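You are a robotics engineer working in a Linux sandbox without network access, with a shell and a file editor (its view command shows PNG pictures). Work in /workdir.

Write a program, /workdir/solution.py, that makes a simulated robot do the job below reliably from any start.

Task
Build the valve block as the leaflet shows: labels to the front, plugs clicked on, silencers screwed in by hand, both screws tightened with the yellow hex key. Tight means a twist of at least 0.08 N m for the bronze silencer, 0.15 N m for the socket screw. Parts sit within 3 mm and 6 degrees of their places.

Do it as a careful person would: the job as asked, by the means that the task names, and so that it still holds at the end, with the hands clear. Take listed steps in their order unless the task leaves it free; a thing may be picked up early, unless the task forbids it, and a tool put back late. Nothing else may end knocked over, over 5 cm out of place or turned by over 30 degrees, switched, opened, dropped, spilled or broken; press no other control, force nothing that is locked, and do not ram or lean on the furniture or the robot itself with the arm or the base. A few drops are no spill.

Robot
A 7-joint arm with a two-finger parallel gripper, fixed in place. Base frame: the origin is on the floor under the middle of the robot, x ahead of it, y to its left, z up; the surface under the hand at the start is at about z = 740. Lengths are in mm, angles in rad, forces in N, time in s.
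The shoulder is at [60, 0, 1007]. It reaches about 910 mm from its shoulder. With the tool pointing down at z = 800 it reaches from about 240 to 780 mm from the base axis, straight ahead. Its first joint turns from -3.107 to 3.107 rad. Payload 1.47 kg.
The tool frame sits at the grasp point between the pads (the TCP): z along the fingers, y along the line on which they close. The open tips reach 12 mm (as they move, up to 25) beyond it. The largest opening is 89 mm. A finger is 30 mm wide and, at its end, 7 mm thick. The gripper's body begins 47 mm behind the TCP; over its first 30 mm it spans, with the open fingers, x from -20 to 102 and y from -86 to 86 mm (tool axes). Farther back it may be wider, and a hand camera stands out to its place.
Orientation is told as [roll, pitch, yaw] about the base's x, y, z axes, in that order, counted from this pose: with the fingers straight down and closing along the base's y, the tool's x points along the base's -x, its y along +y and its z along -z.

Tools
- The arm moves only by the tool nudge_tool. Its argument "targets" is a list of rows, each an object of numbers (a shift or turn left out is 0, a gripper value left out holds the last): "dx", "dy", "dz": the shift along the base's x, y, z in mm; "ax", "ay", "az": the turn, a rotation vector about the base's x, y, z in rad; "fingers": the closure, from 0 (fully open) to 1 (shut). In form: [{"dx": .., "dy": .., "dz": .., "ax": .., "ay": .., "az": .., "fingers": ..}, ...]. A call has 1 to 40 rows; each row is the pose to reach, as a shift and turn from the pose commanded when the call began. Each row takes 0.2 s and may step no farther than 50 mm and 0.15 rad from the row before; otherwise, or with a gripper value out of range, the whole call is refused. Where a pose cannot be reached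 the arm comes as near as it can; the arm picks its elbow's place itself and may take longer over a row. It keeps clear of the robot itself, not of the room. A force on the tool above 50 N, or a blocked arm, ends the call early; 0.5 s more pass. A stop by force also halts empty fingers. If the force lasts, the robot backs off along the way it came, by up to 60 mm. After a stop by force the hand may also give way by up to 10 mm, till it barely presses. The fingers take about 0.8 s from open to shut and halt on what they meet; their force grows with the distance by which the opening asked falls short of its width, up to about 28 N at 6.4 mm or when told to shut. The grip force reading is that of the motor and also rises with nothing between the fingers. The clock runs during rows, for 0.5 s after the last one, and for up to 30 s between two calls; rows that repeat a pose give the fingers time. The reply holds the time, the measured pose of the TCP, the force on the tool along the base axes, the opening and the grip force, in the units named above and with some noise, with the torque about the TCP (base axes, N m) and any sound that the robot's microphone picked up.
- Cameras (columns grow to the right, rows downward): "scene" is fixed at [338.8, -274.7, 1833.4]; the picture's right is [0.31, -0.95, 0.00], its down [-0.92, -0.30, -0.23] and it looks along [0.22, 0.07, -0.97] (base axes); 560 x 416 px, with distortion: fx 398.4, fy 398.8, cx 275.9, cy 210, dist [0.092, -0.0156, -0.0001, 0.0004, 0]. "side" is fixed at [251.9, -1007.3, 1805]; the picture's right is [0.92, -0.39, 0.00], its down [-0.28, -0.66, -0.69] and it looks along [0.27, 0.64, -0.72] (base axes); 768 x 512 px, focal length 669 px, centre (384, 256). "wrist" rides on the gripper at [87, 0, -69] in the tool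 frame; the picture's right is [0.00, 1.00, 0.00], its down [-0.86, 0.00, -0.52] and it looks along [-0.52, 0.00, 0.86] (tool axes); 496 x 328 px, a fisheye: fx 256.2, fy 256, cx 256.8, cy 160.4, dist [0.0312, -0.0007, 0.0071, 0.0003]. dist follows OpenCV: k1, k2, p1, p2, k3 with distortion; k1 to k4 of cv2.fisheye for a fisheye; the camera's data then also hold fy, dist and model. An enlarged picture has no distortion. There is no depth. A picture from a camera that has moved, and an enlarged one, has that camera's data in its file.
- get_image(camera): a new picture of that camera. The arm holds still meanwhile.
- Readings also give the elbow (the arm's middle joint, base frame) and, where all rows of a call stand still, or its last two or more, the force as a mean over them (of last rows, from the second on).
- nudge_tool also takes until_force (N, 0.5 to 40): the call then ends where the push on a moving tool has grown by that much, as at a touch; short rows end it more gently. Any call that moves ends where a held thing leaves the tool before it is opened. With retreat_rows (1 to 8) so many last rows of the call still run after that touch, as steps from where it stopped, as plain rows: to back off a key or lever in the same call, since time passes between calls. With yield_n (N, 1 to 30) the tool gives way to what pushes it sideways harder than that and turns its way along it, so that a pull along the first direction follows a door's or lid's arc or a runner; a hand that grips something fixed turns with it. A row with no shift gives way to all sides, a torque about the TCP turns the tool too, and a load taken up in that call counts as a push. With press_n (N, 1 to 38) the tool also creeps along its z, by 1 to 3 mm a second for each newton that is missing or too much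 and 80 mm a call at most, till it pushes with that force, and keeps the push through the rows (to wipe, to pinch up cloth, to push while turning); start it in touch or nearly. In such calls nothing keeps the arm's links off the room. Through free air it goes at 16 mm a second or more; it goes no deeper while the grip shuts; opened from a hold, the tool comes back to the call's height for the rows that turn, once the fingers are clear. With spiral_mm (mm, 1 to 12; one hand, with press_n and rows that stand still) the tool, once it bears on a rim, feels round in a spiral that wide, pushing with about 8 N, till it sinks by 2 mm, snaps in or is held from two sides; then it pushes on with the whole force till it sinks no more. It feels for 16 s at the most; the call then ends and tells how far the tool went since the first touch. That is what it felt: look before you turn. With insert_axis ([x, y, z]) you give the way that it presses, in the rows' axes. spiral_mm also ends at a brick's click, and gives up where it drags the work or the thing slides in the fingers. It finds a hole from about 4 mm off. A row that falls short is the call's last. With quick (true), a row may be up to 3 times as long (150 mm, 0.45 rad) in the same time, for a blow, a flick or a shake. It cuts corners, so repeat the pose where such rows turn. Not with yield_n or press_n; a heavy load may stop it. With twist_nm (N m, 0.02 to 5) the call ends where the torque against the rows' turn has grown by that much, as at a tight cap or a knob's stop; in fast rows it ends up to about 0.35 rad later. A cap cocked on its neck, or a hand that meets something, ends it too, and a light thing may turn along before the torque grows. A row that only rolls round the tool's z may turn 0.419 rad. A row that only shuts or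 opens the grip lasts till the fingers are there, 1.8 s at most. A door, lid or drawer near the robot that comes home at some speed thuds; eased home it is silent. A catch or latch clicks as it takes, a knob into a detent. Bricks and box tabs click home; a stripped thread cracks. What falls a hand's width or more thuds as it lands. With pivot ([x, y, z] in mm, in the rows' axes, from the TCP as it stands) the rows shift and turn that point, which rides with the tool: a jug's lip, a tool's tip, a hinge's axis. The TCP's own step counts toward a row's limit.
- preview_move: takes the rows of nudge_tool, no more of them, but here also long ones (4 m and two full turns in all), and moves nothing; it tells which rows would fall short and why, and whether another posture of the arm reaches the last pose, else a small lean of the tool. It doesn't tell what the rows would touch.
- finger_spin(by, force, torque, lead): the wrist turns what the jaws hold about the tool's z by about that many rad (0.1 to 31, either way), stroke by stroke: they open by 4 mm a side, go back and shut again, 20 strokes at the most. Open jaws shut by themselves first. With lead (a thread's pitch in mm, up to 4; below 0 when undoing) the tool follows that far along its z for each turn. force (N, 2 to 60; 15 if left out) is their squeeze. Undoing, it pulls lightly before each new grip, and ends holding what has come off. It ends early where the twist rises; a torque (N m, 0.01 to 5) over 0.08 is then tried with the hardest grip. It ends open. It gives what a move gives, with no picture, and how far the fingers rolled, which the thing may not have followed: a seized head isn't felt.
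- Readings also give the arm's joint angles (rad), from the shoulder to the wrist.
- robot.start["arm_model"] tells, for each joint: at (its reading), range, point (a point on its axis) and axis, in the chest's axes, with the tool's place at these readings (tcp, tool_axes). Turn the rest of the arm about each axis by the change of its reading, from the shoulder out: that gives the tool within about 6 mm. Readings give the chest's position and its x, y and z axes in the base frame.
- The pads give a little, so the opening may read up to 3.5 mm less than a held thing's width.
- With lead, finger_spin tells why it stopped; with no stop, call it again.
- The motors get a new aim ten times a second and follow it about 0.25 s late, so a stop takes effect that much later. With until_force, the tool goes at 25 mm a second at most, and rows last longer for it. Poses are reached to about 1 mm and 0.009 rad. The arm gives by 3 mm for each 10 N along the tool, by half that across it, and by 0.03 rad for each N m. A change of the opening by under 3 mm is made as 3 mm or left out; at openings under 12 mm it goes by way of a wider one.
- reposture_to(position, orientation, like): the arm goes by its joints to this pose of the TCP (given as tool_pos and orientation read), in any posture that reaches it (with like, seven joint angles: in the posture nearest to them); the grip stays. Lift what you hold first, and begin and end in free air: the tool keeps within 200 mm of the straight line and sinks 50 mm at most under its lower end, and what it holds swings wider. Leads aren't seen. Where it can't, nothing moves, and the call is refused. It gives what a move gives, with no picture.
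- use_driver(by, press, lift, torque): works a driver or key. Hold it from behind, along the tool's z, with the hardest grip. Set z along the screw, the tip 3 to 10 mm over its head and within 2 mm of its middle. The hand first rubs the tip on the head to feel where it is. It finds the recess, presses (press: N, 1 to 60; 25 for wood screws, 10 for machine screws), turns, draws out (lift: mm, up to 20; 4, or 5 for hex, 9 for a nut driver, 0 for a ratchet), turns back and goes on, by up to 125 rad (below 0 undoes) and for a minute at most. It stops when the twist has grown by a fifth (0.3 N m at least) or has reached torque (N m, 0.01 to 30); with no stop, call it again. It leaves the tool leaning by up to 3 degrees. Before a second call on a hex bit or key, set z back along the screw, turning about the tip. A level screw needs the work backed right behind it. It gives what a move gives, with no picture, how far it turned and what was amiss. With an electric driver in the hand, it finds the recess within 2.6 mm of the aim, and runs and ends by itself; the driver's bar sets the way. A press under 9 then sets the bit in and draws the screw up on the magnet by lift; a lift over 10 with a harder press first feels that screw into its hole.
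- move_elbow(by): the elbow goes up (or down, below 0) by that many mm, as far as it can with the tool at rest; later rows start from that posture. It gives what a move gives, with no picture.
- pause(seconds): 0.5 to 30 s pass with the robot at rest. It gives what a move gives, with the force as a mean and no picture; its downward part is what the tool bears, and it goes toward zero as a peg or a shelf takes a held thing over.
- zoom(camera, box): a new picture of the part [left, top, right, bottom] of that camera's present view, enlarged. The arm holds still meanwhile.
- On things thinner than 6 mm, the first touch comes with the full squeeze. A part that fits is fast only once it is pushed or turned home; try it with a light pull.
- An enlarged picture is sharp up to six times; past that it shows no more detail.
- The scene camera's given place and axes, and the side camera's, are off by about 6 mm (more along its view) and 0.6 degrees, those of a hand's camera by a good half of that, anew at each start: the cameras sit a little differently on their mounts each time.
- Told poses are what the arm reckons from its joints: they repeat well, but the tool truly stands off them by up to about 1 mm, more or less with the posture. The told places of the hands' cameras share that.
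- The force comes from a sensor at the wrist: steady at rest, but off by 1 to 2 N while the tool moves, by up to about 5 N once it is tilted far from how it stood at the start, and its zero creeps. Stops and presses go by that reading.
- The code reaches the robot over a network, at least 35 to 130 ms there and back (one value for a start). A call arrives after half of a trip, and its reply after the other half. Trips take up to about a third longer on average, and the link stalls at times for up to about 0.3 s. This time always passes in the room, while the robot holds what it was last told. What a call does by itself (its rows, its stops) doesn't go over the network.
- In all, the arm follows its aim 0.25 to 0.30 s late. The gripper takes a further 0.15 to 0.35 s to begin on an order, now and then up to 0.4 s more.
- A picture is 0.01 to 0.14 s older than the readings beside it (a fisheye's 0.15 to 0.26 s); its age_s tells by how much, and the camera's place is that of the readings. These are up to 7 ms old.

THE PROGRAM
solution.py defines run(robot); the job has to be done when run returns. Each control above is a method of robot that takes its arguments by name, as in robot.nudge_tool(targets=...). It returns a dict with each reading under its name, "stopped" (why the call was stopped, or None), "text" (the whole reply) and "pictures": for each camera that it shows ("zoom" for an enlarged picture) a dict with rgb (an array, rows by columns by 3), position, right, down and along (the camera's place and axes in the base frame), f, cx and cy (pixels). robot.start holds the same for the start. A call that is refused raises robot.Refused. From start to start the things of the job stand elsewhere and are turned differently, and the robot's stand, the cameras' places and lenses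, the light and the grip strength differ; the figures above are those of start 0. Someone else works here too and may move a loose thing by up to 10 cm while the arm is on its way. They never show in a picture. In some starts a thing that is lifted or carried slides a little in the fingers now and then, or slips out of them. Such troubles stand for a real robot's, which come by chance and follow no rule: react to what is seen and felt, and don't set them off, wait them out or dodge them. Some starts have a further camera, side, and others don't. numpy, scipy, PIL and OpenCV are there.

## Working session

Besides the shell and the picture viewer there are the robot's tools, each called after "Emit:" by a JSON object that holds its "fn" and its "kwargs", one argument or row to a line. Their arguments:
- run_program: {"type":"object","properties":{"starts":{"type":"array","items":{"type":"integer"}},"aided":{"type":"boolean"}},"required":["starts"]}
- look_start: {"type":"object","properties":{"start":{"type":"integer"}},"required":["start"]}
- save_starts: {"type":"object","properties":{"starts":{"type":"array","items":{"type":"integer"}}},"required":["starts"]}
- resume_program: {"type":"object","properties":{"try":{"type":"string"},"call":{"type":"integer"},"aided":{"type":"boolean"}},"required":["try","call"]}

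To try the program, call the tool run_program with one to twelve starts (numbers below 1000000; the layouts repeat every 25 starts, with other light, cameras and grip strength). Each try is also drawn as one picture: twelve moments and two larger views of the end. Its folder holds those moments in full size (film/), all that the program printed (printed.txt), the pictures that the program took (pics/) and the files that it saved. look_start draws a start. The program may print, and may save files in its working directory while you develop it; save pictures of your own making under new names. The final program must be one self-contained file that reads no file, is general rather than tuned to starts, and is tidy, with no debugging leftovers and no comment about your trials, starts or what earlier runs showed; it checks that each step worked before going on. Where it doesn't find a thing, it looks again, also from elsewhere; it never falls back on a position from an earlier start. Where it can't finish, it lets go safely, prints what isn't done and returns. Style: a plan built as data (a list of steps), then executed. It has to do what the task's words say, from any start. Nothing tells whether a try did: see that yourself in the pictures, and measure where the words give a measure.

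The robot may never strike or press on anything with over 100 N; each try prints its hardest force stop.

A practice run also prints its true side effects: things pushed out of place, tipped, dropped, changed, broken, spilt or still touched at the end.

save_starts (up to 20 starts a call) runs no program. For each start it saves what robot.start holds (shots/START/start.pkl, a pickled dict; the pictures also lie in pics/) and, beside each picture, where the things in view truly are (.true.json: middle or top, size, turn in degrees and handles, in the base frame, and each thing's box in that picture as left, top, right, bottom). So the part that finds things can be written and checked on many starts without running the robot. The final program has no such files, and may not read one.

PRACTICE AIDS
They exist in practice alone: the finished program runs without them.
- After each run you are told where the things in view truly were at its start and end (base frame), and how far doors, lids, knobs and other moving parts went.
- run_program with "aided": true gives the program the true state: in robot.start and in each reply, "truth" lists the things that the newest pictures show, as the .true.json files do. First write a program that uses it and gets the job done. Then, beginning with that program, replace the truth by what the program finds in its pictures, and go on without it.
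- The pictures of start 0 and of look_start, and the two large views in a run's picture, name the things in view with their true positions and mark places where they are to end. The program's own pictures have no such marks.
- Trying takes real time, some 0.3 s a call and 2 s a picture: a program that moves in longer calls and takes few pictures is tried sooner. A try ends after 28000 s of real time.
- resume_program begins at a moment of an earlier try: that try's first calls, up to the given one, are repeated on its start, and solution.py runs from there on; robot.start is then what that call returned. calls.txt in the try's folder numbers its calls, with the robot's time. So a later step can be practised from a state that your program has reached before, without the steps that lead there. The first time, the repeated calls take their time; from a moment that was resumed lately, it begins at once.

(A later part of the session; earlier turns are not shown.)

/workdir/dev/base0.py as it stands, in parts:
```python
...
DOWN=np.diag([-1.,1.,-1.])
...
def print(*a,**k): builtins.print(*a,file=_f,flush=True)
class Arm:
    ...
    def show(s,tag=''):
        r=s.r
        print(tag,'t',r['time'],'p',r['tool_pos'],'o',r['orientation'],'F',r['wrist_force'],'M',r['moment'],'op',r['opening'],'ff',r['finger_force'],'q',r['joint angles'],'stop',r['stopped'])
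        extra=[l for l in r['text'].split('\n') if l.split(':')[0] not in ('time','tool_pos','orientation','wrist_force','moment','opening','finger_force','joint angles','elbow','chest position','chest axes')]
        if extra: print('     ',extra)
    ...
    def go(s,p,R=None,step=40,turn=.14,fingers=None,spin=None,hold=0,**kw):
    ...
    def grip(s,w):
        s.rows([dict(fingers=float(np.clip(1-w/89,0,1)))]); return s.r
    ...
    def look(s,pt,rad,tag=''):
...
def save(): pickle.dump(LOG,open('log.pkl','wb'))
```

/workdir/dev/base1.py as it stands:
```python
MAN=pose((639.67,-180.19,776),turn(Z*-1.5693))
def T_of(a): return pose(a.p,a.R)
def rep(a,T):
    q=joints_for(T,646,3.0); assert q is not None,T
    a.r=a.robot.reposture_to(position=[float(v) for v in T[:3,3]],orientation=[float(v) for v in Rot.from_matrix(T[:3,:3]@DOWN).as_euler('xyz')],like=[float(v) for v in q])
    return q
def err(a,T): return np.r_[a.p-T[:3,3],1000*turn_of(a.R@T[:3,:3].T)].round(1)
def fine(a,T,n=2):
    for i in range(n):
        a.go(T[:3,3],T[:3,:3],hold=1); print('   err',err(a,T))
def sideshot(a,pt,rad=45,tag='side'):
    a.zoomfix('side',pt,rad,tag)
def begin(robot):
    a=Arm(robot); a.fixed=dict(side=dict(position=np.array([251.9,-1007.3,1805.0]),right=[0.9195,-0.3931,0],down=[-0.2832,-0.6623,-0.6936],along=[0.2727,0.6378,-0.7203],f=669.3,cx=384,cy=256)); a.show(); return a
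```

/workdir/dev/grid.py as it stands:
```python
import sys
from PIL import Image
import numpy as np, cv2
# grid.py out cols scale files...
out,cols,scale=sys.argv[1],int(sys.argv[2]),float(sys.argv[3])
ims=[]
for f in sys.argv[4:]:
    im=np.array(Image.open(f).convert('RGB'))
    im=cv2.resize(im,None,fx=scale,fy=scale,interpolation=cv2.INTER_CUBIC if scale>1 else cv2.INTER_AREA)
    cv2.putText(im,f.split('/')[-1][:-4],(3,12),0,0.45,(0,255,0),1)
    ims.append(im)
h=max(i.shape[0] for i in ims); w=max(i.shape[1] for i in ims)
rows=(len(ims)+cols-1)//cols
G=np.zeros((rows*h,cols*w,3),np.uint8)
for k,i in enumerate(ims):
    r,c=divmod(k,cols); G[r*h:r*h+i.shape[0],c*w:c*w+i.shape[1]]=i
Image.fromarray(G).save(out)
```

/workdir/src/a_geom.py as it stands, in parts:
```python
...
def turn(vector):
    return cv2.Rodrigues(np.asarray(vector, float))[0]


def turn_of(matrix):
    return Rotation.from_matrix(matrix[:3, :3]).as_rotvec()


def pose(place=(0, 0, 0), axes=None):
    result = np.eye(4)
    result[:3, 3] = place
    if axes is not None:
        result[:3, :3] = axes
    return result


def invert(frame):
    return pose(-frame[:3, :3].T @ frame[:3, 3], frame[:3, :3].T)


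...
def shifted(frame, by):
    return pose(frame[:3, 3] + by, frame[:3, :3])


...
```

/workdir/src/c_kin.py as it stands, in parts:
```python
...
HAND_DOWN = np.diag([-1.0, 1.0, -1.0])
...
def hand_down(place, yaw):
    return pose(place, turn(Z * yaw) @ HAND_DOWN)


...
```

```bash
cd /workdir; cat > dev/show.sh <<'E'
#!/bin/bash
# show.sh run : compact log
sed -e "s/, \"joints allow a turn[^\"]*\"//; s/\[\"joints allow a turn[^\"]*\"\]//" /workdir/runs/$1*/log.txt | grep -v '^ *$' | cut -c1-${2:-420}
E
chmod +x dev/show.sh; dev/show.sh 006; python3 dev/grid.py view/a.png 5 0.7 runs/006_start0/pics/*_zoom.png
```

```text
 t 0.0 p [455.1, 84.0, 1031.2] o [0.0, 0.0, 0.0] F [0.0, 0.0, 0.0] M [0.0, 0.0, 0.0] op 88.8 ff 0.0 q [0.944, -0.325, -0.641, 2.115, -0.199, 1.295, -2.758] stop None
rep t 5.0 p [554.5, -421.9, 856.1] o [0.0, 0.002, 1.398] F [0.2, 0.2, 0.0] M [-0.04, 0.03, 0.01] op 88.8 ff 0.0 q [-0.684, 0.728, -0.03, 1.319, 0.021, 1.094, 1.026] stop None
[-7.06323052e-01  7.27098189e-01  0.00000000e+00  1.32013051e+00
 -5.09161357e-17  1.09436395e+00  1.03900620e+00] [ 0.1 -0.1  0.1 -2.   0.3  1.7]
   err [ 0.   0.1  0.2 -2.6  2.5  3.7]
   err [-0.1 -0.1  0.2  7.5 -3.4 -5.3]
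[0.3, 0, 0] [0. 0. 0.]
[0.3, 0, 0] [0. 0. 0.]
[-0.3, 0, 0] [0. 0. 0.]
[-0.3, 0, 0] [0. 0. 0.]
[0, 0.3, 0] [0. 0. 0.]
[0, 0.3, 0] [-0.1  0.9  0. ]
[0, -0.3, 0] [-0.1  0.   0. ]
[0, -0.3, 0] [ 0.4 -0.9  0. ]
   err [-0.7  0.4 -0.7 -3.9  0.7 -5.3]
   err [ 0.4 -0.4  0.4 -3.9  0.7  3.7]
gripped t 20.3 p [554.6, -422.2, 803.3] o [0.002, 0.004, 1.4] F [-0.3, 0.1, -0.1] M [-0.03, 0.06, -0.01] op 18.0 ff 27.5 q [-0.681, 0.796, -0.037, 1.361, 0.026, 0.984, 1.023] stop None
      ['mean force: [-0.13, 0.02, 0.06]']
lifted t 21.4 p [554.1, -422.1, 872.5] o [0.001, -0.002, 1.4] F [0.0, 0.2, -1.2] M [-0.02, 0.01, -0.01] op 18.0 ff 27.9 q [-0.677, 0.712, -0.044, 1.297, 0.033, 1.134, 1.018] stop None
over t 22.7 p [658.0, -282.3, 875.6] o [0.002, 0.003, 1.565] F [-0.1, 0.5, -0.4] M [-0.07, -0.03, 0.01] op 18.0 ff 28.1 q [-0.443, 0.759, 0.005, 1.21, -0.007, 1.175, 1.14] stop None
[ 0.2 -0.1 -0.4 -3.   2.  -5.8]
   err [-0.   0.2 -0.1  2.  -3.   5.2]
   err [ 0.1  0.1  0.2  2.  -3.   5.2]
   err [ 0.2  0.2  0.   0.   5.  -3.8]
touch t 27.6 p [657.9, -281.7, 817.3] o [0.003, 0.002, 1.567] F [0.4, 0.2, 0.6] M [-0.03, -0.04, 0.01] op 18.0 ff 28.2 q [-0.438, 0.82, -0.002, 1.274, -0.002, 1.051, 1.134] stop stopped in row 6: the force on the tool changed by as much as was asked; the commanded pose now lies on the row's line, as far along as the tool got
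      ["joints allow a turn about the tool's z of: [2.094, -4.538]", "stopped in row 6: the force on the tool changed by as much as was asked; the commanded pose now lies on the row's line, as far along as the tool got"]
real 26.80526900291443
spin t 55.6 p [657.9, -281.8, 815.8] o [0.005, 0.002, 1.548] F [-0.2, 0.3, 0.1] M [-0.04, -0.03, 0.0] op 27.6 ff 0.1 q [-0.344, 0.831, -0.145, 1.269, 0.117, 1.056, 1.094] stop None
      ['mean force: [-0.12, 0.24, 0.0]', 'fingers rolled: 6.301', 'strokes: 4']
real 41.951810121536255
spin t 112.6 p [657.9, -281.7, 813.4] o [0.009, -0.016, 2.601] F [-0.2, -0.1, 0.1] M [0.02, -0.03, 0.0] op 27.6 ff 0.0 q [-0.4, 0.84, -0.058, 1.251, 0.042, 1.068, 0.08] stop the twist at the wrist rose to the torque asked for
      ['mean force: [-0.32, 0.09, 0.08]', 'fingers rolled: 12.287', 'strokes: 7', 'stopped: the twist at the wrist rose to the torque asked for']
real 98.14771842956543
```

View /workdir/view/a.png

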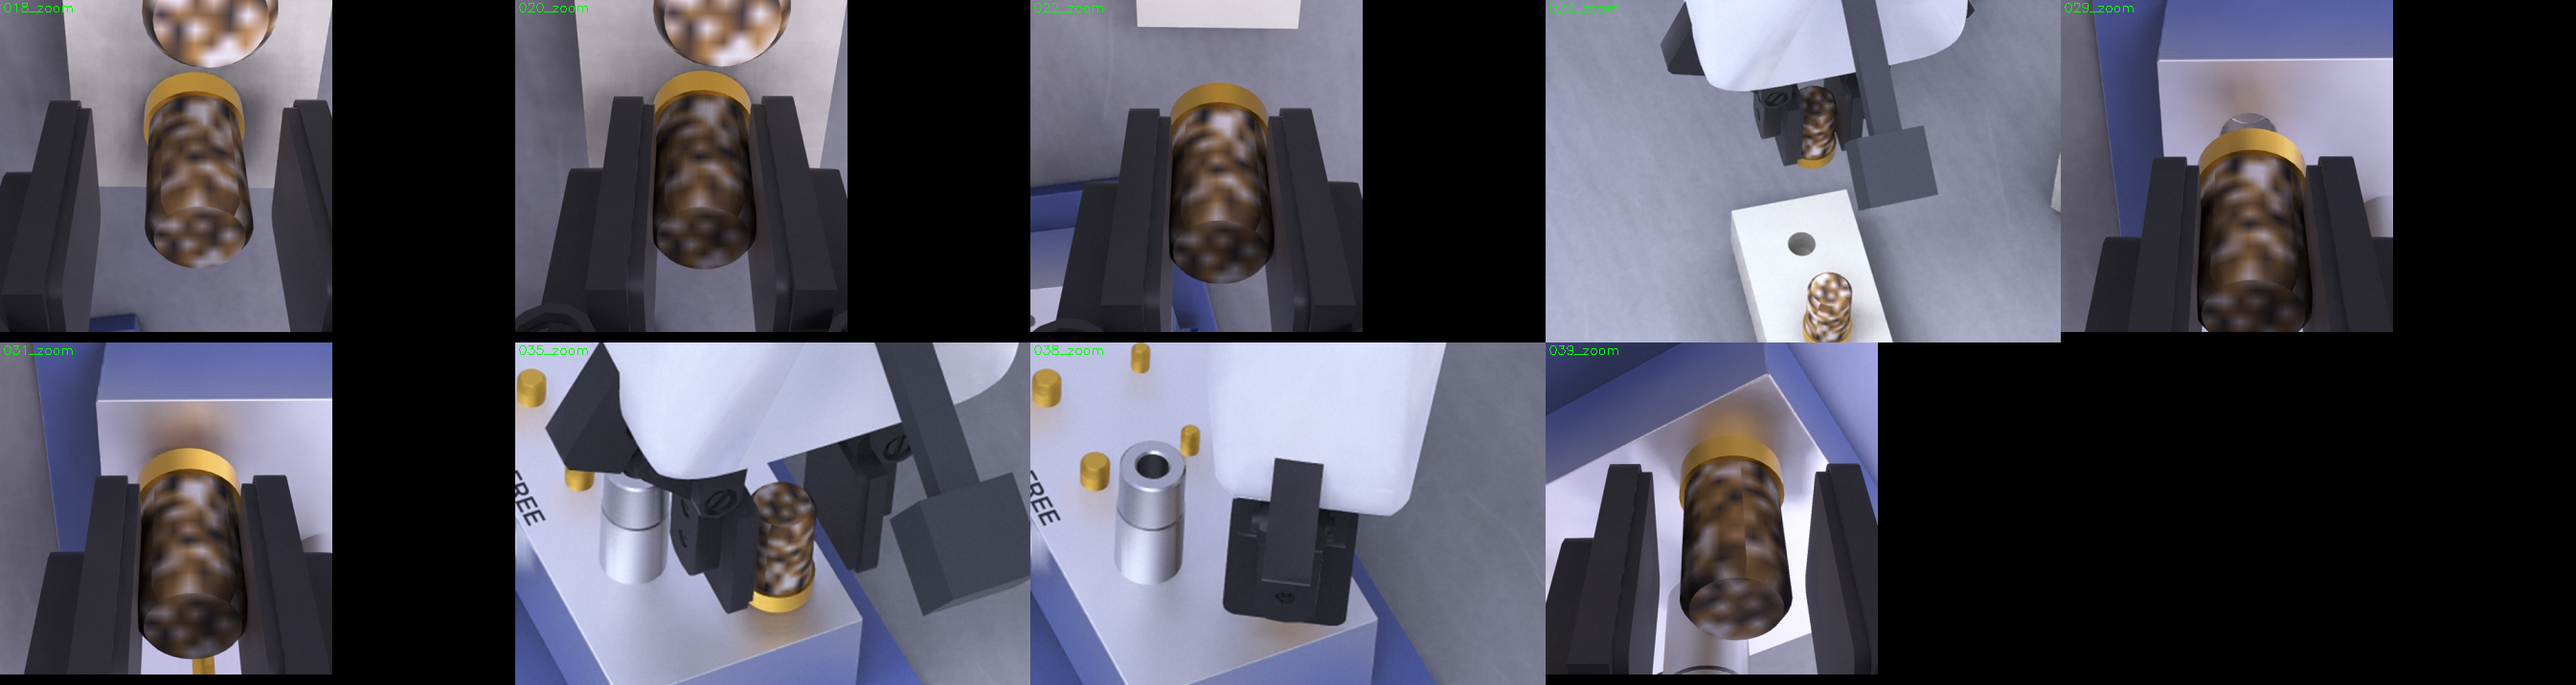

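```bash
cd /workdir; cat > dev/e4.py <<'E'
def run(robot):
    a=begin(robot); rng=np.random.default_rng(1)
    T=hand_down((600,-150,900),math.radians(90)); rep(a,T); print('rep',err(a,T))
    cmd=[T]
    def path(Ts,**kw):
        rows=[]
        for U in Ts:
            d=U[:3,3]-cmd[0][:3,3]; w=turn_of(U[:3,:3]@cmd[0][:3,:3].T)
            rows.append(dict(zip(('dx','dy','dz','ax','ay','az'),map(float,np.r_[d,w]))))
        a.rows(rows,**kw); cmd[0]=Ts[-1]; return err(a,Ts[-1])
    def rnd(): return pose(T[:3,3]+rng.normal(size=3)*8,turn(rng.normal(size=3)*.02)@T[:3,:3])
    for name,f in [('plain',lambda U:path([U])),('hold',lambda U:path([U,U,U])),('dz4',lambda U:path([shifted(U,(0,0,4))]*2+[U])),
        ('dz4rot',lambda U:path([pose(U[:3,3]+[0,0,4],turn(Z*.06)@U[:3,:3])]*2+[U])),
        ('dz10rot',lambda U:path([pose(U[:3,3]+[0,0,10],turn(Z*.1)@U[:3,:3])]*2+[U])),
        ('until',lambda U:(path([shifted(U,(0,0,10))]),path([shifted(U,(0,0,z)) for z in (8,6,4,2,0)],until_force=4))[1]),
        ('until5',lambda U:(path([shifted(U,(0,0,10))]),path([shifted(U,(0,0,z)) for z in (5,0)],until_force=4))[1])]:
        E=np.array([f(rnd()) for i in range(8)]); print(name,'mean',E.mean(0).round(2),'std',E.std(0).round(2)); 
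        if name in('plain','dz4rot'): print(E[:5])
    # valve
    V=pose((657.3,72.7,740),turn(Z*math.radians(-75.9)))
    yaw=math.radians(-75.9)
    G=hand_down(V[:3,3]+[0,0,10+22.3],yaw)
    rep(a,shifted(G,(0,0,70))); a.grip(66); a.go(G[:3,3],G[:3,:3]); a.show('at'); a.grip(0); a.show('gripped')
    a.go(a.p+[0,0,100]); a.look(a.p+[0,0,-12],42,'held')
    U=pose((500,-200,950),turn(np.array([-.95,.3,0])*2.0)@turn(Z*-1.57)@HAND_DOWN)
    try:
        a.r=robot.reposture_to(position=[500.,-200.,1000.],orientation=[float(v) for v in Rot.from_matrix(U[:3,:3]@DOWN).as_euler('xyz')]); a.show('shown'); sideshot(a,a.p,40)
    except robot.Refused as e: print(e)
    S=MAN@pose((-48,0,0)); P=S@invert(V)@G
    rep(a,shifted(P,(0,0,70))); a.go(P[:3,3]+[0,0,12],P[:3,:3]); print(err(a,shifted(P,(0,0,12)))); a.look(S[:3,3]+[0,0,20],45,'above')
    a.go(a.p+[0,0,-16],step=2,until_force=5); a.show('touch'); print(err(a,P))
    a.go(a.p+[0,0,-10],step=1,until_force=20); a.show('push'); print(err(a,P)); a.look(S[:3,3]+[0,0,20],45,'down')
    a.go(a.p+[0,0,3],step=1,until_force=5); a.show('pull'); print(err(a,P))
    a.go(P[:3,3],step=1,until_force=15); a.show('push')
    a.grip(62); a.go(a.p+[0,0,70])
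    # plug
    V=pose((645.2,9.0,740),turn(Z*math.radians(-99.1)))
    G=hand_down(V[:3,3]+[0,0,6+25],math.radians(-99.1))
    rep(a,shifted(G,(0,0,70))); a.grip(32); a.go(G[:3,3],G[:3,:3]); a.show('at'); a.grip(0); a.show('gripped')
    a.go(a.p+[0,0,100]); a.look(a.p+[0,0,-18],25,'held')
    S=MAN@pose((-48,14,34)); P=S@invert(V)@G
    rep(a,shifted(P,(0,0,50))); a.go(P[:3,3]+[0,0,12],P[:3,:3]); print(err(a,shifted(P,(0,0,12)))); a.look(S[:3,3]+[0,0,12],30,'above')
    a.go(a.p+[0,0,-16],step=2,until_force=4); a.show('touch'); print(err(a,P))
    a.go(a.p+[0,0,-10],step=1,until_force=22); a.show('push'); print(err(a,P)); a.look(S[:3,3]+[0,0,12],30,'down')
    a.go(a.p+[0,0,3],step=1,until_force=5); a.show('pull'); print(err(a,P))
    a.go(P[:3,3],step=1,until_force=15); a.show('push')
    a.grip(30); a.go(a.p+[0,0,70])
    save()
E
cat src/a_geom.py src/c_kin.py dev/base0.py dev/base1.py dev/e4.py > solution.py
```

```text
(no output)
```

Emit:
{"fn": "run_program", "kwargs": {
  "starts": [0],
  "aided": true
}}

```text
start 0: the program ran to its end; ended at 130 s after 106 calls; force stops 1, the hardest at 50 N; side effects: none; picture: runs/007_start0/film.png
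truly, at the start (base frame, mm): air valve middle [752.0, 191.0, 760.0], turned -117.0 degrees; air valve middle [770.0, 118.0, 760.0], turned -109.0 degrees; air valve middle [658.0, 73.0, 760.0], turned -76.0 degrees; blanking block middle [676.0, 314.0, 757.0], turned 173.0 degrees; clamp bar middle [390.0, -218.0, 747.0], turned 39.0 degrees; indicator plug middle [536.0, 89.0, 749.0], turned 167.0 degrees; indicator plug middle [698.0, 125.0, 753.0], turned -64.0 degrees; indicator plug middle [645.0, 10.0, 753.0], turned -99.0 degrees; bronze silencer middle [554.0, -422.0, 778.0], turned -101.0 degrees; socket screw middle [538.0, -505.0, 761.0], turned -101.0 degrees; bronze silencer middle [546.0, -463.0, 778.0], turned -101.0 degrees; socket screw middle [531.0, -546.0, 761.0], turned -101.0 degrees
truly, at the end (base frame, mm): air valve middle [752.0, 191.0, 760.0], turned -117.0 degrees; air valve middle [770.0, 118.0, 760.0], turned -109.0 degrees; air valve middle [548.0, -99.0, 751.0], turned 135.0 degrees; blanking block middle [676.0, 314.0, 757.0], turned 173.0 degrees; clamp bar middle [390.0, -218.0, 747.0], turned 39.0 degrees; indicator plug middle [536.0, 89.0, 749.0], turned 167.0 degrees; indicator plug middle [698.0, 125.0, 753.0], turned -64.0 degrees; indicator plug middle [654.0, -131.0, 789.0], turned -98.0 degrees; bronze silencer middle [554.0, -422.0, 778.0], turned -101.0 degrees; socket screw middle [538.0, -505.0, 761.0], turned -101.0 degrees; bronze silencer middle [546.0, -463.0, 778.0], turned -101.0 degrees; socket screw middle [531.0, -546.0, 761.0], turned -101.0 degrees; leaflet middle [899.0, -251.0, 873.0], turned -87.0 degrees; t-handle hex key middle [711.0, -446.0, 801.0], turned -59.0 degrees; key holder middle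 [711.0, -446.0, 766.0], turned -59.0 degrees; parts holder middle [542.0, -484.0, 753.0], turned -101.0 degrees
```

```bash
cd /workdir; sed -i 's/| grep -v/-e "s|; the commanded pose now lies.*got||; s| q \\[[^]]*\\]||" | grep -v/' dev/show.sh; dev/show.sh 007 260; python3 dev/grid.py view/a.png 4 0.6 runs/007_start0/pics/*_zoom.png
```

```text
 t 0.0 p [455.1, 84.0, 1031.2] o [0.0, 0.0, 0.0] F [0.0, 0.0, 0.0] M [0.0, 0.0, 0.0] op 88.8 ff 0.0 stop None
rep [-0.1 -0.1 -0.3 -4.  -2.  -1.8]
plain mean [-0.25  0.01 -0.31 -0.45 -0.46 -0.54] std [0.31 0.61 0.35 2.29 1.61 2.94]
[[-0.5 -1.1 -0.4 -0.  -2.2 -1.9]
 [-0.1  0.6 -0.3 -3.9 -0.6 -1.7]
 [ 0.2  0.5  0.3 -1.   1.2  6.1]
 [-0.2 -0.8  0.1  0.2  0.1 -3. ]
 [-0.5 -0.1 -0.7 -0.6 -0.3 -1.2]]
hold mean [-0.18 -0.25 -0.01 -0.99 -0.45  0.89] std [0.22 0.23 0.13 1.21 1.83 1.63]
dz4 mean [-0.12 -0.03  0.21 -0.19 -0.31  0.07] std [0.26 0.35 0.31 0.9  2.48 1.85]
dz4rot mean [-0.24 -0.35 -0.07 -0.74  0.24 -0.99] std [0.26 0.15 0.39 1.42 2.35 1.94]
[[ 0.3 -0.5 -0.5 -1.4  0.3 -0.6]
 [ 0.  -0.3  0.1 -0.8 -3.5  0.8]
 [-0.3 -0.4  0.3 -3.9 -2.   1.9]
 [-0.2 -0.6 -0.6  0.6  4.6 -1.7]
 [-0.4 -0.4  0.4  0.8  0.6 -3.3]]
dz10rot mean [-0.21 -0.21  0.29  0.35 -0.59  0.45] std [0.29 0.32 0.31 1.63 1.39 1.77]
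until mean [-0.21 -0.35 -0.21 -0.94  0.46  0.09] std [0.37 0.11 0.4  1.29 2.79 1.5 ]
until5 mean [-0.09 -0.45 -0.01  1.3   0.36  0.71] std [0.24 0.27 0.14 2.32 1.23 1.73]
at t 92.4 p [658.1, 73.4, 792.7] o [-0.012, 0.0, -1.323] F [-1.2, 0.1, 3.3] M [-0.08, 0.09, 0.01] op 66.4 ff 1.4 stop stopped in row 2: the force on the tool passed its limit at 50 N (the readings are from after the stop); the commanded pose is now the measure
      ["joints allow a turn about the tool's z of: [5.236, -1.92]", 'stops so far: 1, the hardest at 50 N', 'stopped in row 2: the force on the tool passed its limit at 50 N (the readings are from after the stop); the commanded pose is now the measured one']
gripped t 94.2 p [659.9, 73.3, 798.5] o [0.004, -0.002, -1.321] F [-1.1, -0.2, 8.6] M [0.0, 0.06, 0.02] op 8.0 ff 27.7 stop None
      ['mean force: [-0.9, -0.03, 6.41]', 'stops so far: 1, the hardest at 50 N']
it found no way there; nothing moved
[ 1.1 -1.  22.1  4.   5.   1.3]
touch t 99.1 p [640.6, -133.0, 842.5] o [-0.005, 0.004, -1.566] F [-2.1, 0.8, 3.5] M [0.02, 0.12, 0.01] op 8.0 ff 28.0 stop stopped in row 3: the force on the tool changed by as much as was asked
      ["joints allow a turn about the tool's z of: [5.411, -1.745]", 'stops so far: 1, the hardest at 50 N', "stopped in row 3: the force on the tool changed by as much as was asked"]
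[ 1.  -0.8 34.2  4.   5.   3.3]
push t 101.7 p [640.5, -132.7, 842.5] o [-0.002, -0.004, -1.564] F [-7.8, 2.2, 17.7] M [0.15, 0.31, 0.01] op 8.0 ff 28.2 stop None
      ["joints allow a turn about the tool's z of: [5.411, -1.745]", 'stops so far: 1, the hardest at 50 N']
[ 0.9 -0.5 34.2 -4.   2.   5.3]
pull t 103.0 p [640.5, -132.7, 842.5] o [-0.002, -0.004, -1.564] F [-5.2, 1.8, 13.0] M [0.1, 0.25, 0.02] op 8.0 ff 27.9 stop None
      ["joints allow a turn about the tool's z of: [5.411, -1.745]", 'stops so far: 1, the hardest at 50 N']
[ 0.9 -0.5 34.2 -4.   2.   5.3]
push t 105.8 p [640.1, -133.7, 842.5] o [-0.002, -0.003, -1.565] F [-0.3, 1.0, 1.5] M [0.01, -0.04, 0.0] op 8.0 ff 28.1 stop stopped in row 11: the force on the tool changed by as much as was asked
      ["joints allow a turn about the tool's z of: [5.411, -1.745]", 'stops so far: 1, the hardest at 50 N', "stopped in row 11: the force on the tool changed by as much as was asked"]
at t 112.2 p [644.4, 9.2, 771.3] o [0.0, 0.002, -1.728] F [-0.1, 0.3, -0.2] M [-0.05, 0.01, 0.0] op 32.0 ff 0.0 stop None
      ["joints allow a turn about the tool's z of: [5.061, -2.269]", 'stops so far: 1, the hardest at 50 N']
gripped t 113.5 p [644.6, 9.2, 771.3] o [0.0, 0.002, -1.728] F [0.4, 0.2, -0.1] M [-0.03, 0.06, 0.0] op 20.0 ff 27.7 stop None
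      ['mean force: [0.25, 0.23, -0.01]', 'stops so far: 1, the hardest at 50 N']
[ 0.2 -0.4  1.4 -5.  -2.  -0.7]
touch t 120.1 p [653.9, -132.9, 837.9] o [0.002, -0.005, -1.57] F [-0.1, -0.2, 0.1] M [0.02, -0.02, 0.01] op 20.0 ff 27.8 stop None
      ["joints allow a turn about the tool's z of: [5.411, -1.745]", 'stops so far: 1, the hardest at 50 N']
[ 0.3 -0.7 -3.1 -5.  -2.  -0.7]
push t 123.5 p [653.7, -132.9, 827.8] o [0.003, -0.005, -1.572] F [-0.1, -0.1, -0.2] M [0.01, -0.03, 0.0] op 20.0 ff 27.6 stop None
      ["joints allow a turn about the tool's z of: [5.411, -1.745]", 'stops so far: 1, the hardest at 50 N']
[  0.1  -0.7 -13.2  -5.   -3.   -2.7]
pull t 124.8 p [653.8, -132.9, 829.8] o [0.002, -0.005, -1.57] F [-0.1, 0.0, -0.1] M [0.0, -0.01, 0.0] op 20.0 ff 28.2 stop None
      ["joints allow a turn about the tool's z of: [5.411, -1.745]", 'stops so far: 1, the hardest at 50 N']
[  0.2  -0.7 -11.2  -5.   -2.   -0.7]
push t 127.8 p [653.3, -131.7, 841.2] o [0.002, -0.005, -1.57] F [0.0, -0.1, -0.1] M [0.01, 0.0, 0.0] op 20.0 ff 27.9 stop None
      ["joints allow a turn about the tool's z of: [5.411, -1.745]", 'stops so far: 1, the hardest at 50 N']
```

View /workdir/view/a.png

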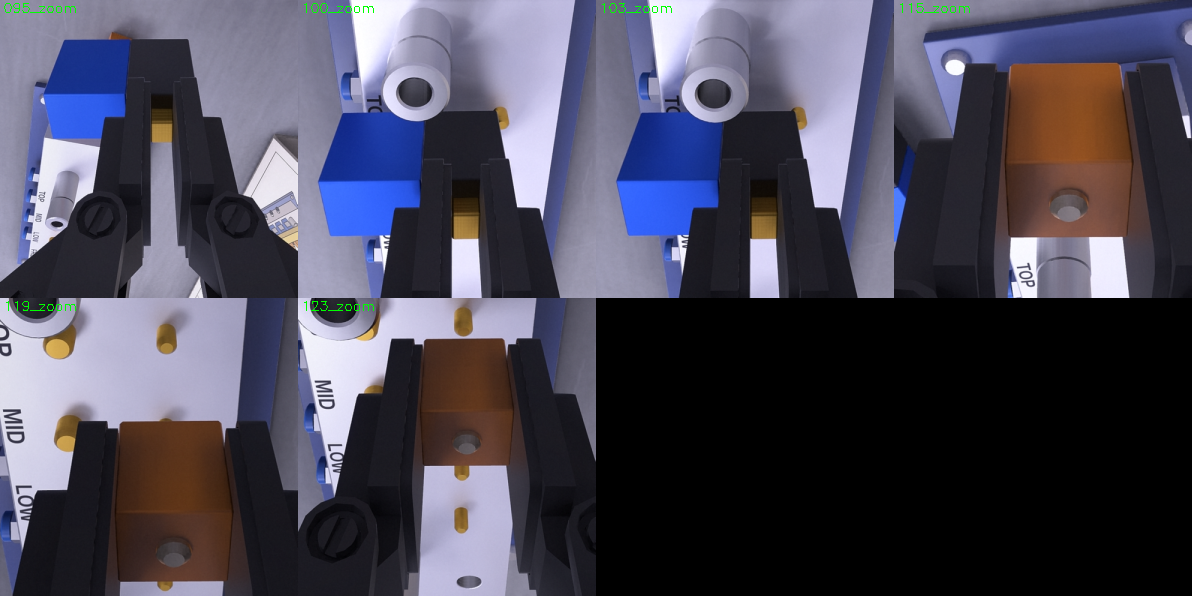

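```bash
cd /workdir; sed -n 78,90p runs/007_start0/calls.txt; cat > dev/e5.py <<'E'
def run(robot):
    a=begin(robot); print(robot.start.get('truth'))
    r=a.look((657,73,760),70,'x'); print([t for t in r['truth'] if 'valve' in t['name']]); sideshot(a,(657,73,790),70)
    save()
E
cat src/a_geom.py src/c_kin.py dev/base0.py dev/base1.py dev/e5.py > solution.py
```

```text
78 95.5 s nudge_tool
79 95.6 s zoom
80 96.8 s reposture_to
81 97.8 s nudge_tool
82 97.9 s zoom
83 99.1 s nudge_tool
84 101.7 s nudge_tool
85 101.8 s zoom
86 103.0 s nudge_tool
87 105.8 s nudge_tool
88 107.4 s nudge_tool
89 108.4 s nudge_tool
90 109.6 s reposture_to
```

```bash
cd /workdir; sed -n 72,77p runs/007_start0/calls.txt
```

```text
72 84.9 s nudge_tool
73 85.8 s nudge_tool
74 90.0 s reposture_to
75 91.2 s nudge_tool
76 92.4 s nudge_tool
77 94.2 s nudge_tool
```

Emit:
{"fn": "resume_program", "kwargs": {
  "try": "007_start0",
  "call": 75,
  "aided": true
}}

```text
start 0: the program ran to its end; ended at 91 s after 2 calls; force stops 0; side effects: none; picture: runs/008_start0/film.png
truly, at the start (base frame, mm): air valve middle [752.0, 191.0, 760.0], turned -117.0 degrees; air valve middle [770.0, 118.0, 760.0], turned -109.0 degrees; air valve middle [658.0, 73.0, 760.0], turned -76.0 degrees; blanking block middle [676.0, 314.0, 757.0], turned 173.0 degrees; clamp bar middle [390.0, -218.0, 747.0], turned 39.0 degrees; indicator plug middle [536.0, 89.0, 749.0], turned 167.0 degrees; indicator plug middle [698.0, 125.0, 753.0], turned -64.0 degrees; indicator plug middle [645.0, 10.0, 753.0], turned -99.0 degrees; bronze silencer middle [554.0, -422.0, 778.0], turned -101.0 degrees; socket screw middle [538.0, -505.0, 761.0], turned -101.0 degrees; bronze silencer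 middle [546.0, -463.0, 778.0], turned -101.0 degrees; socket screw middle [531.0, -546.0, 761.0], turned -101.0 degrees
truly, at the end (base frame, mm): air valve middle [752.0, 191.0, 760.0], turned -117.0 degrees; air valve middle [770.0, 118.0, 760.0], turned -109.0 degrees; air valve middle [658.0, 73.0, 760.0], turned -76.0 degrees; blanking block middle [676.0, 314.0, 757.0], turned 173.0 degrees; clamp bar middle [390.0, -218.0, 747.0], turned 39.0 degrees; indicator plug middle [536.0, 89.0, 749.0], turned 167.0 degrees; indicator plug middle [698.0, 125.0, 753.0], turned -64.0 degrees; indicator plug middle [645.0, 10.0, 753.0], turned -99.0 degrees; bronze silencer middle [554.0, -422.0, 778.0], turned -101.0 degrees; socket screw middle [538.0, -505.0, 761.0], turned -101.0 degrees; bronze silencer middle [546.0, -463.0, 778.0], turned -101.0 degrees; socket screw middle [531.0, -546.0, 761.0], turned -101.0 degrees; leaflet middle [899.0, -251.0, 873.0], turned -87.0 degrees
```

```bash
cd /workdir; dev/show.sh 008 300; python3 dev/grid.py view/a.png 2 0.8 runs/008_start0/pics/*_zoom.png
```

```text
 t 91.2 p [656.8, 72.5, 842.0] o [-0.003, -0.002, -1.323] F [0.0, 0.2, 0.1] M [-0.03, -0.01, 0.0] op 66.0 ff 0.1 stop None
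      ['mean force: [-0.05, 0.22, 0.21]']
[{'name': 'air valve', 'centre': [752.0, 191.0, 760.0], 'size': [22.0, 52.0, 41.0], 'yaw': -117.0, 'tilt': 0, 'foot_top_z': [740.0, 781.0]}, {'name': 'air valve', 'centre': [770.0, 118.0, 760.0], 'size': [22.0, 52.0, 41.0], 'yaw': -109.0, 'tilt': 0, 'foot_top_z': [740.0, 781.0]}, {'name': 'air valve
[{'name': 'air valve', 'centre': [752.0, 191.0, 760.0], 'size': [22.0, 52.0, 41.0], 'yaw': -117.0, 'tilt': 0, 'foot_top_z': [740.0, 781.0]}, {'name': 'air valve', 'centre': [770.0, 118.0, 760.0], 'size': [22.0, 52.0, 41.0], 'yaw': -109.0, 'tilt': 0, 'foot_top_z': [740.0, 781.0]}, {'name': 'air valve
```

View /workdir/view/a.png

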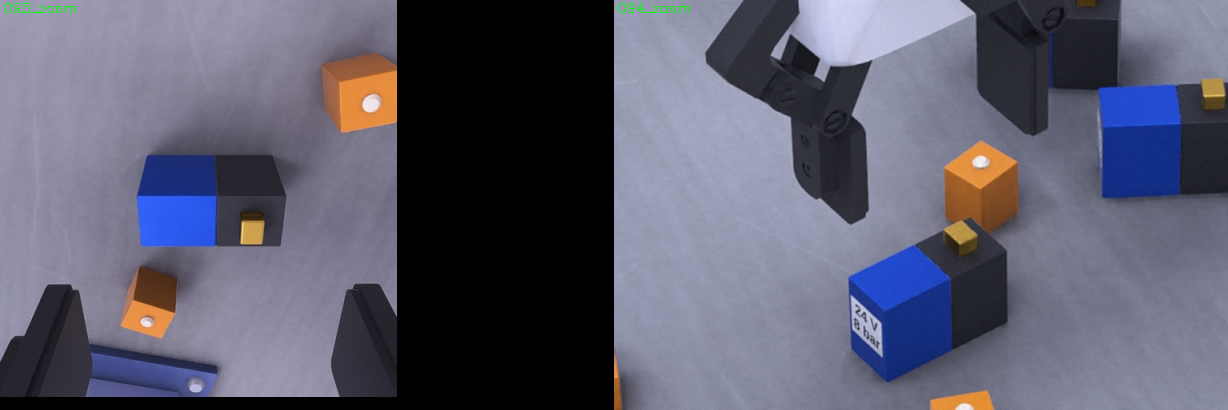

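```bash
cd /workdir; cat > dev/e5.py <<'E'
def run(robot):
    a=begin(robot)
    r=a.look((657,73,760),50,'x'); print([(t['centre'],t['yaw'],t['tilt']) for t in r['truth'] if 'valve' in t['name']]); sideshot(a,(657,73,780),50)
    save()
E
cat src/a_geom.py src/c_kin.py dev/base0.py dev/base1.py dev/e5.py > solution.py
```

```text
(no output)
```

Emit:
{"fn": "resume_program", "kwargs": {
  "try": "007_start0",
  "call": 76,
  "aided": true
}}

```text
start 0: the program ran to its end; ended at 93 s after 2 calls; force stops 1, the hardest at 50 N; side effects: vb valve2 is still touched; picture: runs/009_start0/film.png
truly, at the start (base frame, mm): air valve middle [752.0, 191.0, 760.0], turned -117.0 degrees; air valve middle [770.0, 118.0, 760.0], turned -109.0 degrees; air valve middle [658.0, 73.0, 760.0], turned -76.0 degrees; blanking block middle [676.0, 314.0, 757.0], turned 173.0 degrees; clamp bar middle [390.0, -218.0, 747.0], turned 39.0 degrees; indicator plug middle [536.0, 89.0, 749.0], turned 167.0 degrees; indicator plug middle [698.0, 125.0, 753.0], turned -64.0 degrees; indicator plug middle [645.0, 10.0, 753.0], turned -99.0 degrees; bronze silencer middle [554.0, -422.0, 778.0], turned -101.0 degrees; socket screw middle [538.0, -505.0, 761.0], turned -101.0 degrees; bronze silencer middle [546.0, -463.0, 778.0], turned -101.0 degrees; socket screw middle [531.0, -546.0, 761.0], turned -101.0 degrees
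truly, at the end (base frame, mm): air valve middle [752.0, 191.0, 760.0], turned -117.0 degrees; air valve middle [770.0, 118.0, 760.0], turned -109.0 degrees; air valve middle [617.0, 60.0, 760.0], turned -78.0 degrees; blanking block middle [676.0, 314.0, 757.0], turned 173.0 degrees; clamp bar middle [390.0, -218.0, 747.0], turned 39.0 degrees; indicator plug middle [536.0, 89.0, 749.0], turned 167.0 degrees; indicator plug middle [698.0, 125.0, 753.0], turned -64.0 degrees; indicator plug middle [645.0, 10.0, 753.0], turned -99.0 degrees; bronze silencer middle [554.0, -422.0, 778.0], turned -101.0 degrees; socket screw middle [538.0, -505.0, 761.0], turned -101.0 degrees; bronze silencer middle [546.0, -463.0, 778.0], turned -101.0 degrees; socket screw middle [531.0, -546.0, 761.0], turned -101.0 degrees; leaflet middle [899.0, -251.0, 873.0], turned -87.0 degrees
```

```bash
cd /workdir; dev/show.sh 009 600; python3 dev/grid.py view/a.png 2 0.8 runs/009_start0/pics/*_zoom.png
```

```text
 t 92.4 p [658.0, 73.4, 792.9] o [-0.012, 0.0, -1.323] F [-1.2, 0.1, 3.3] M [-0.08, 0.09, 0.01] op 66.4 ff 1.3 stop stopped in row 2: the force on the tool passed its limit at 50 N (the readings are from after the stop); the commanded pose is now the measured one
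      ["joints allow a turn about the tool's z of: [5.236, -1.92]", 'stops so far: 1, the hardest at 50 N', 'stopped in row 2: the force on the tool passed its limit at 50 N (the readings are from after the stop); the commanded pose is now the measured one']
[([752.0, 191.0, 760.0], -117.0, 0), ([770.0, 118.0, 760.0], -109.0, 0), ([617.0, 60.0, 760.0], -78.0, 0)]
```

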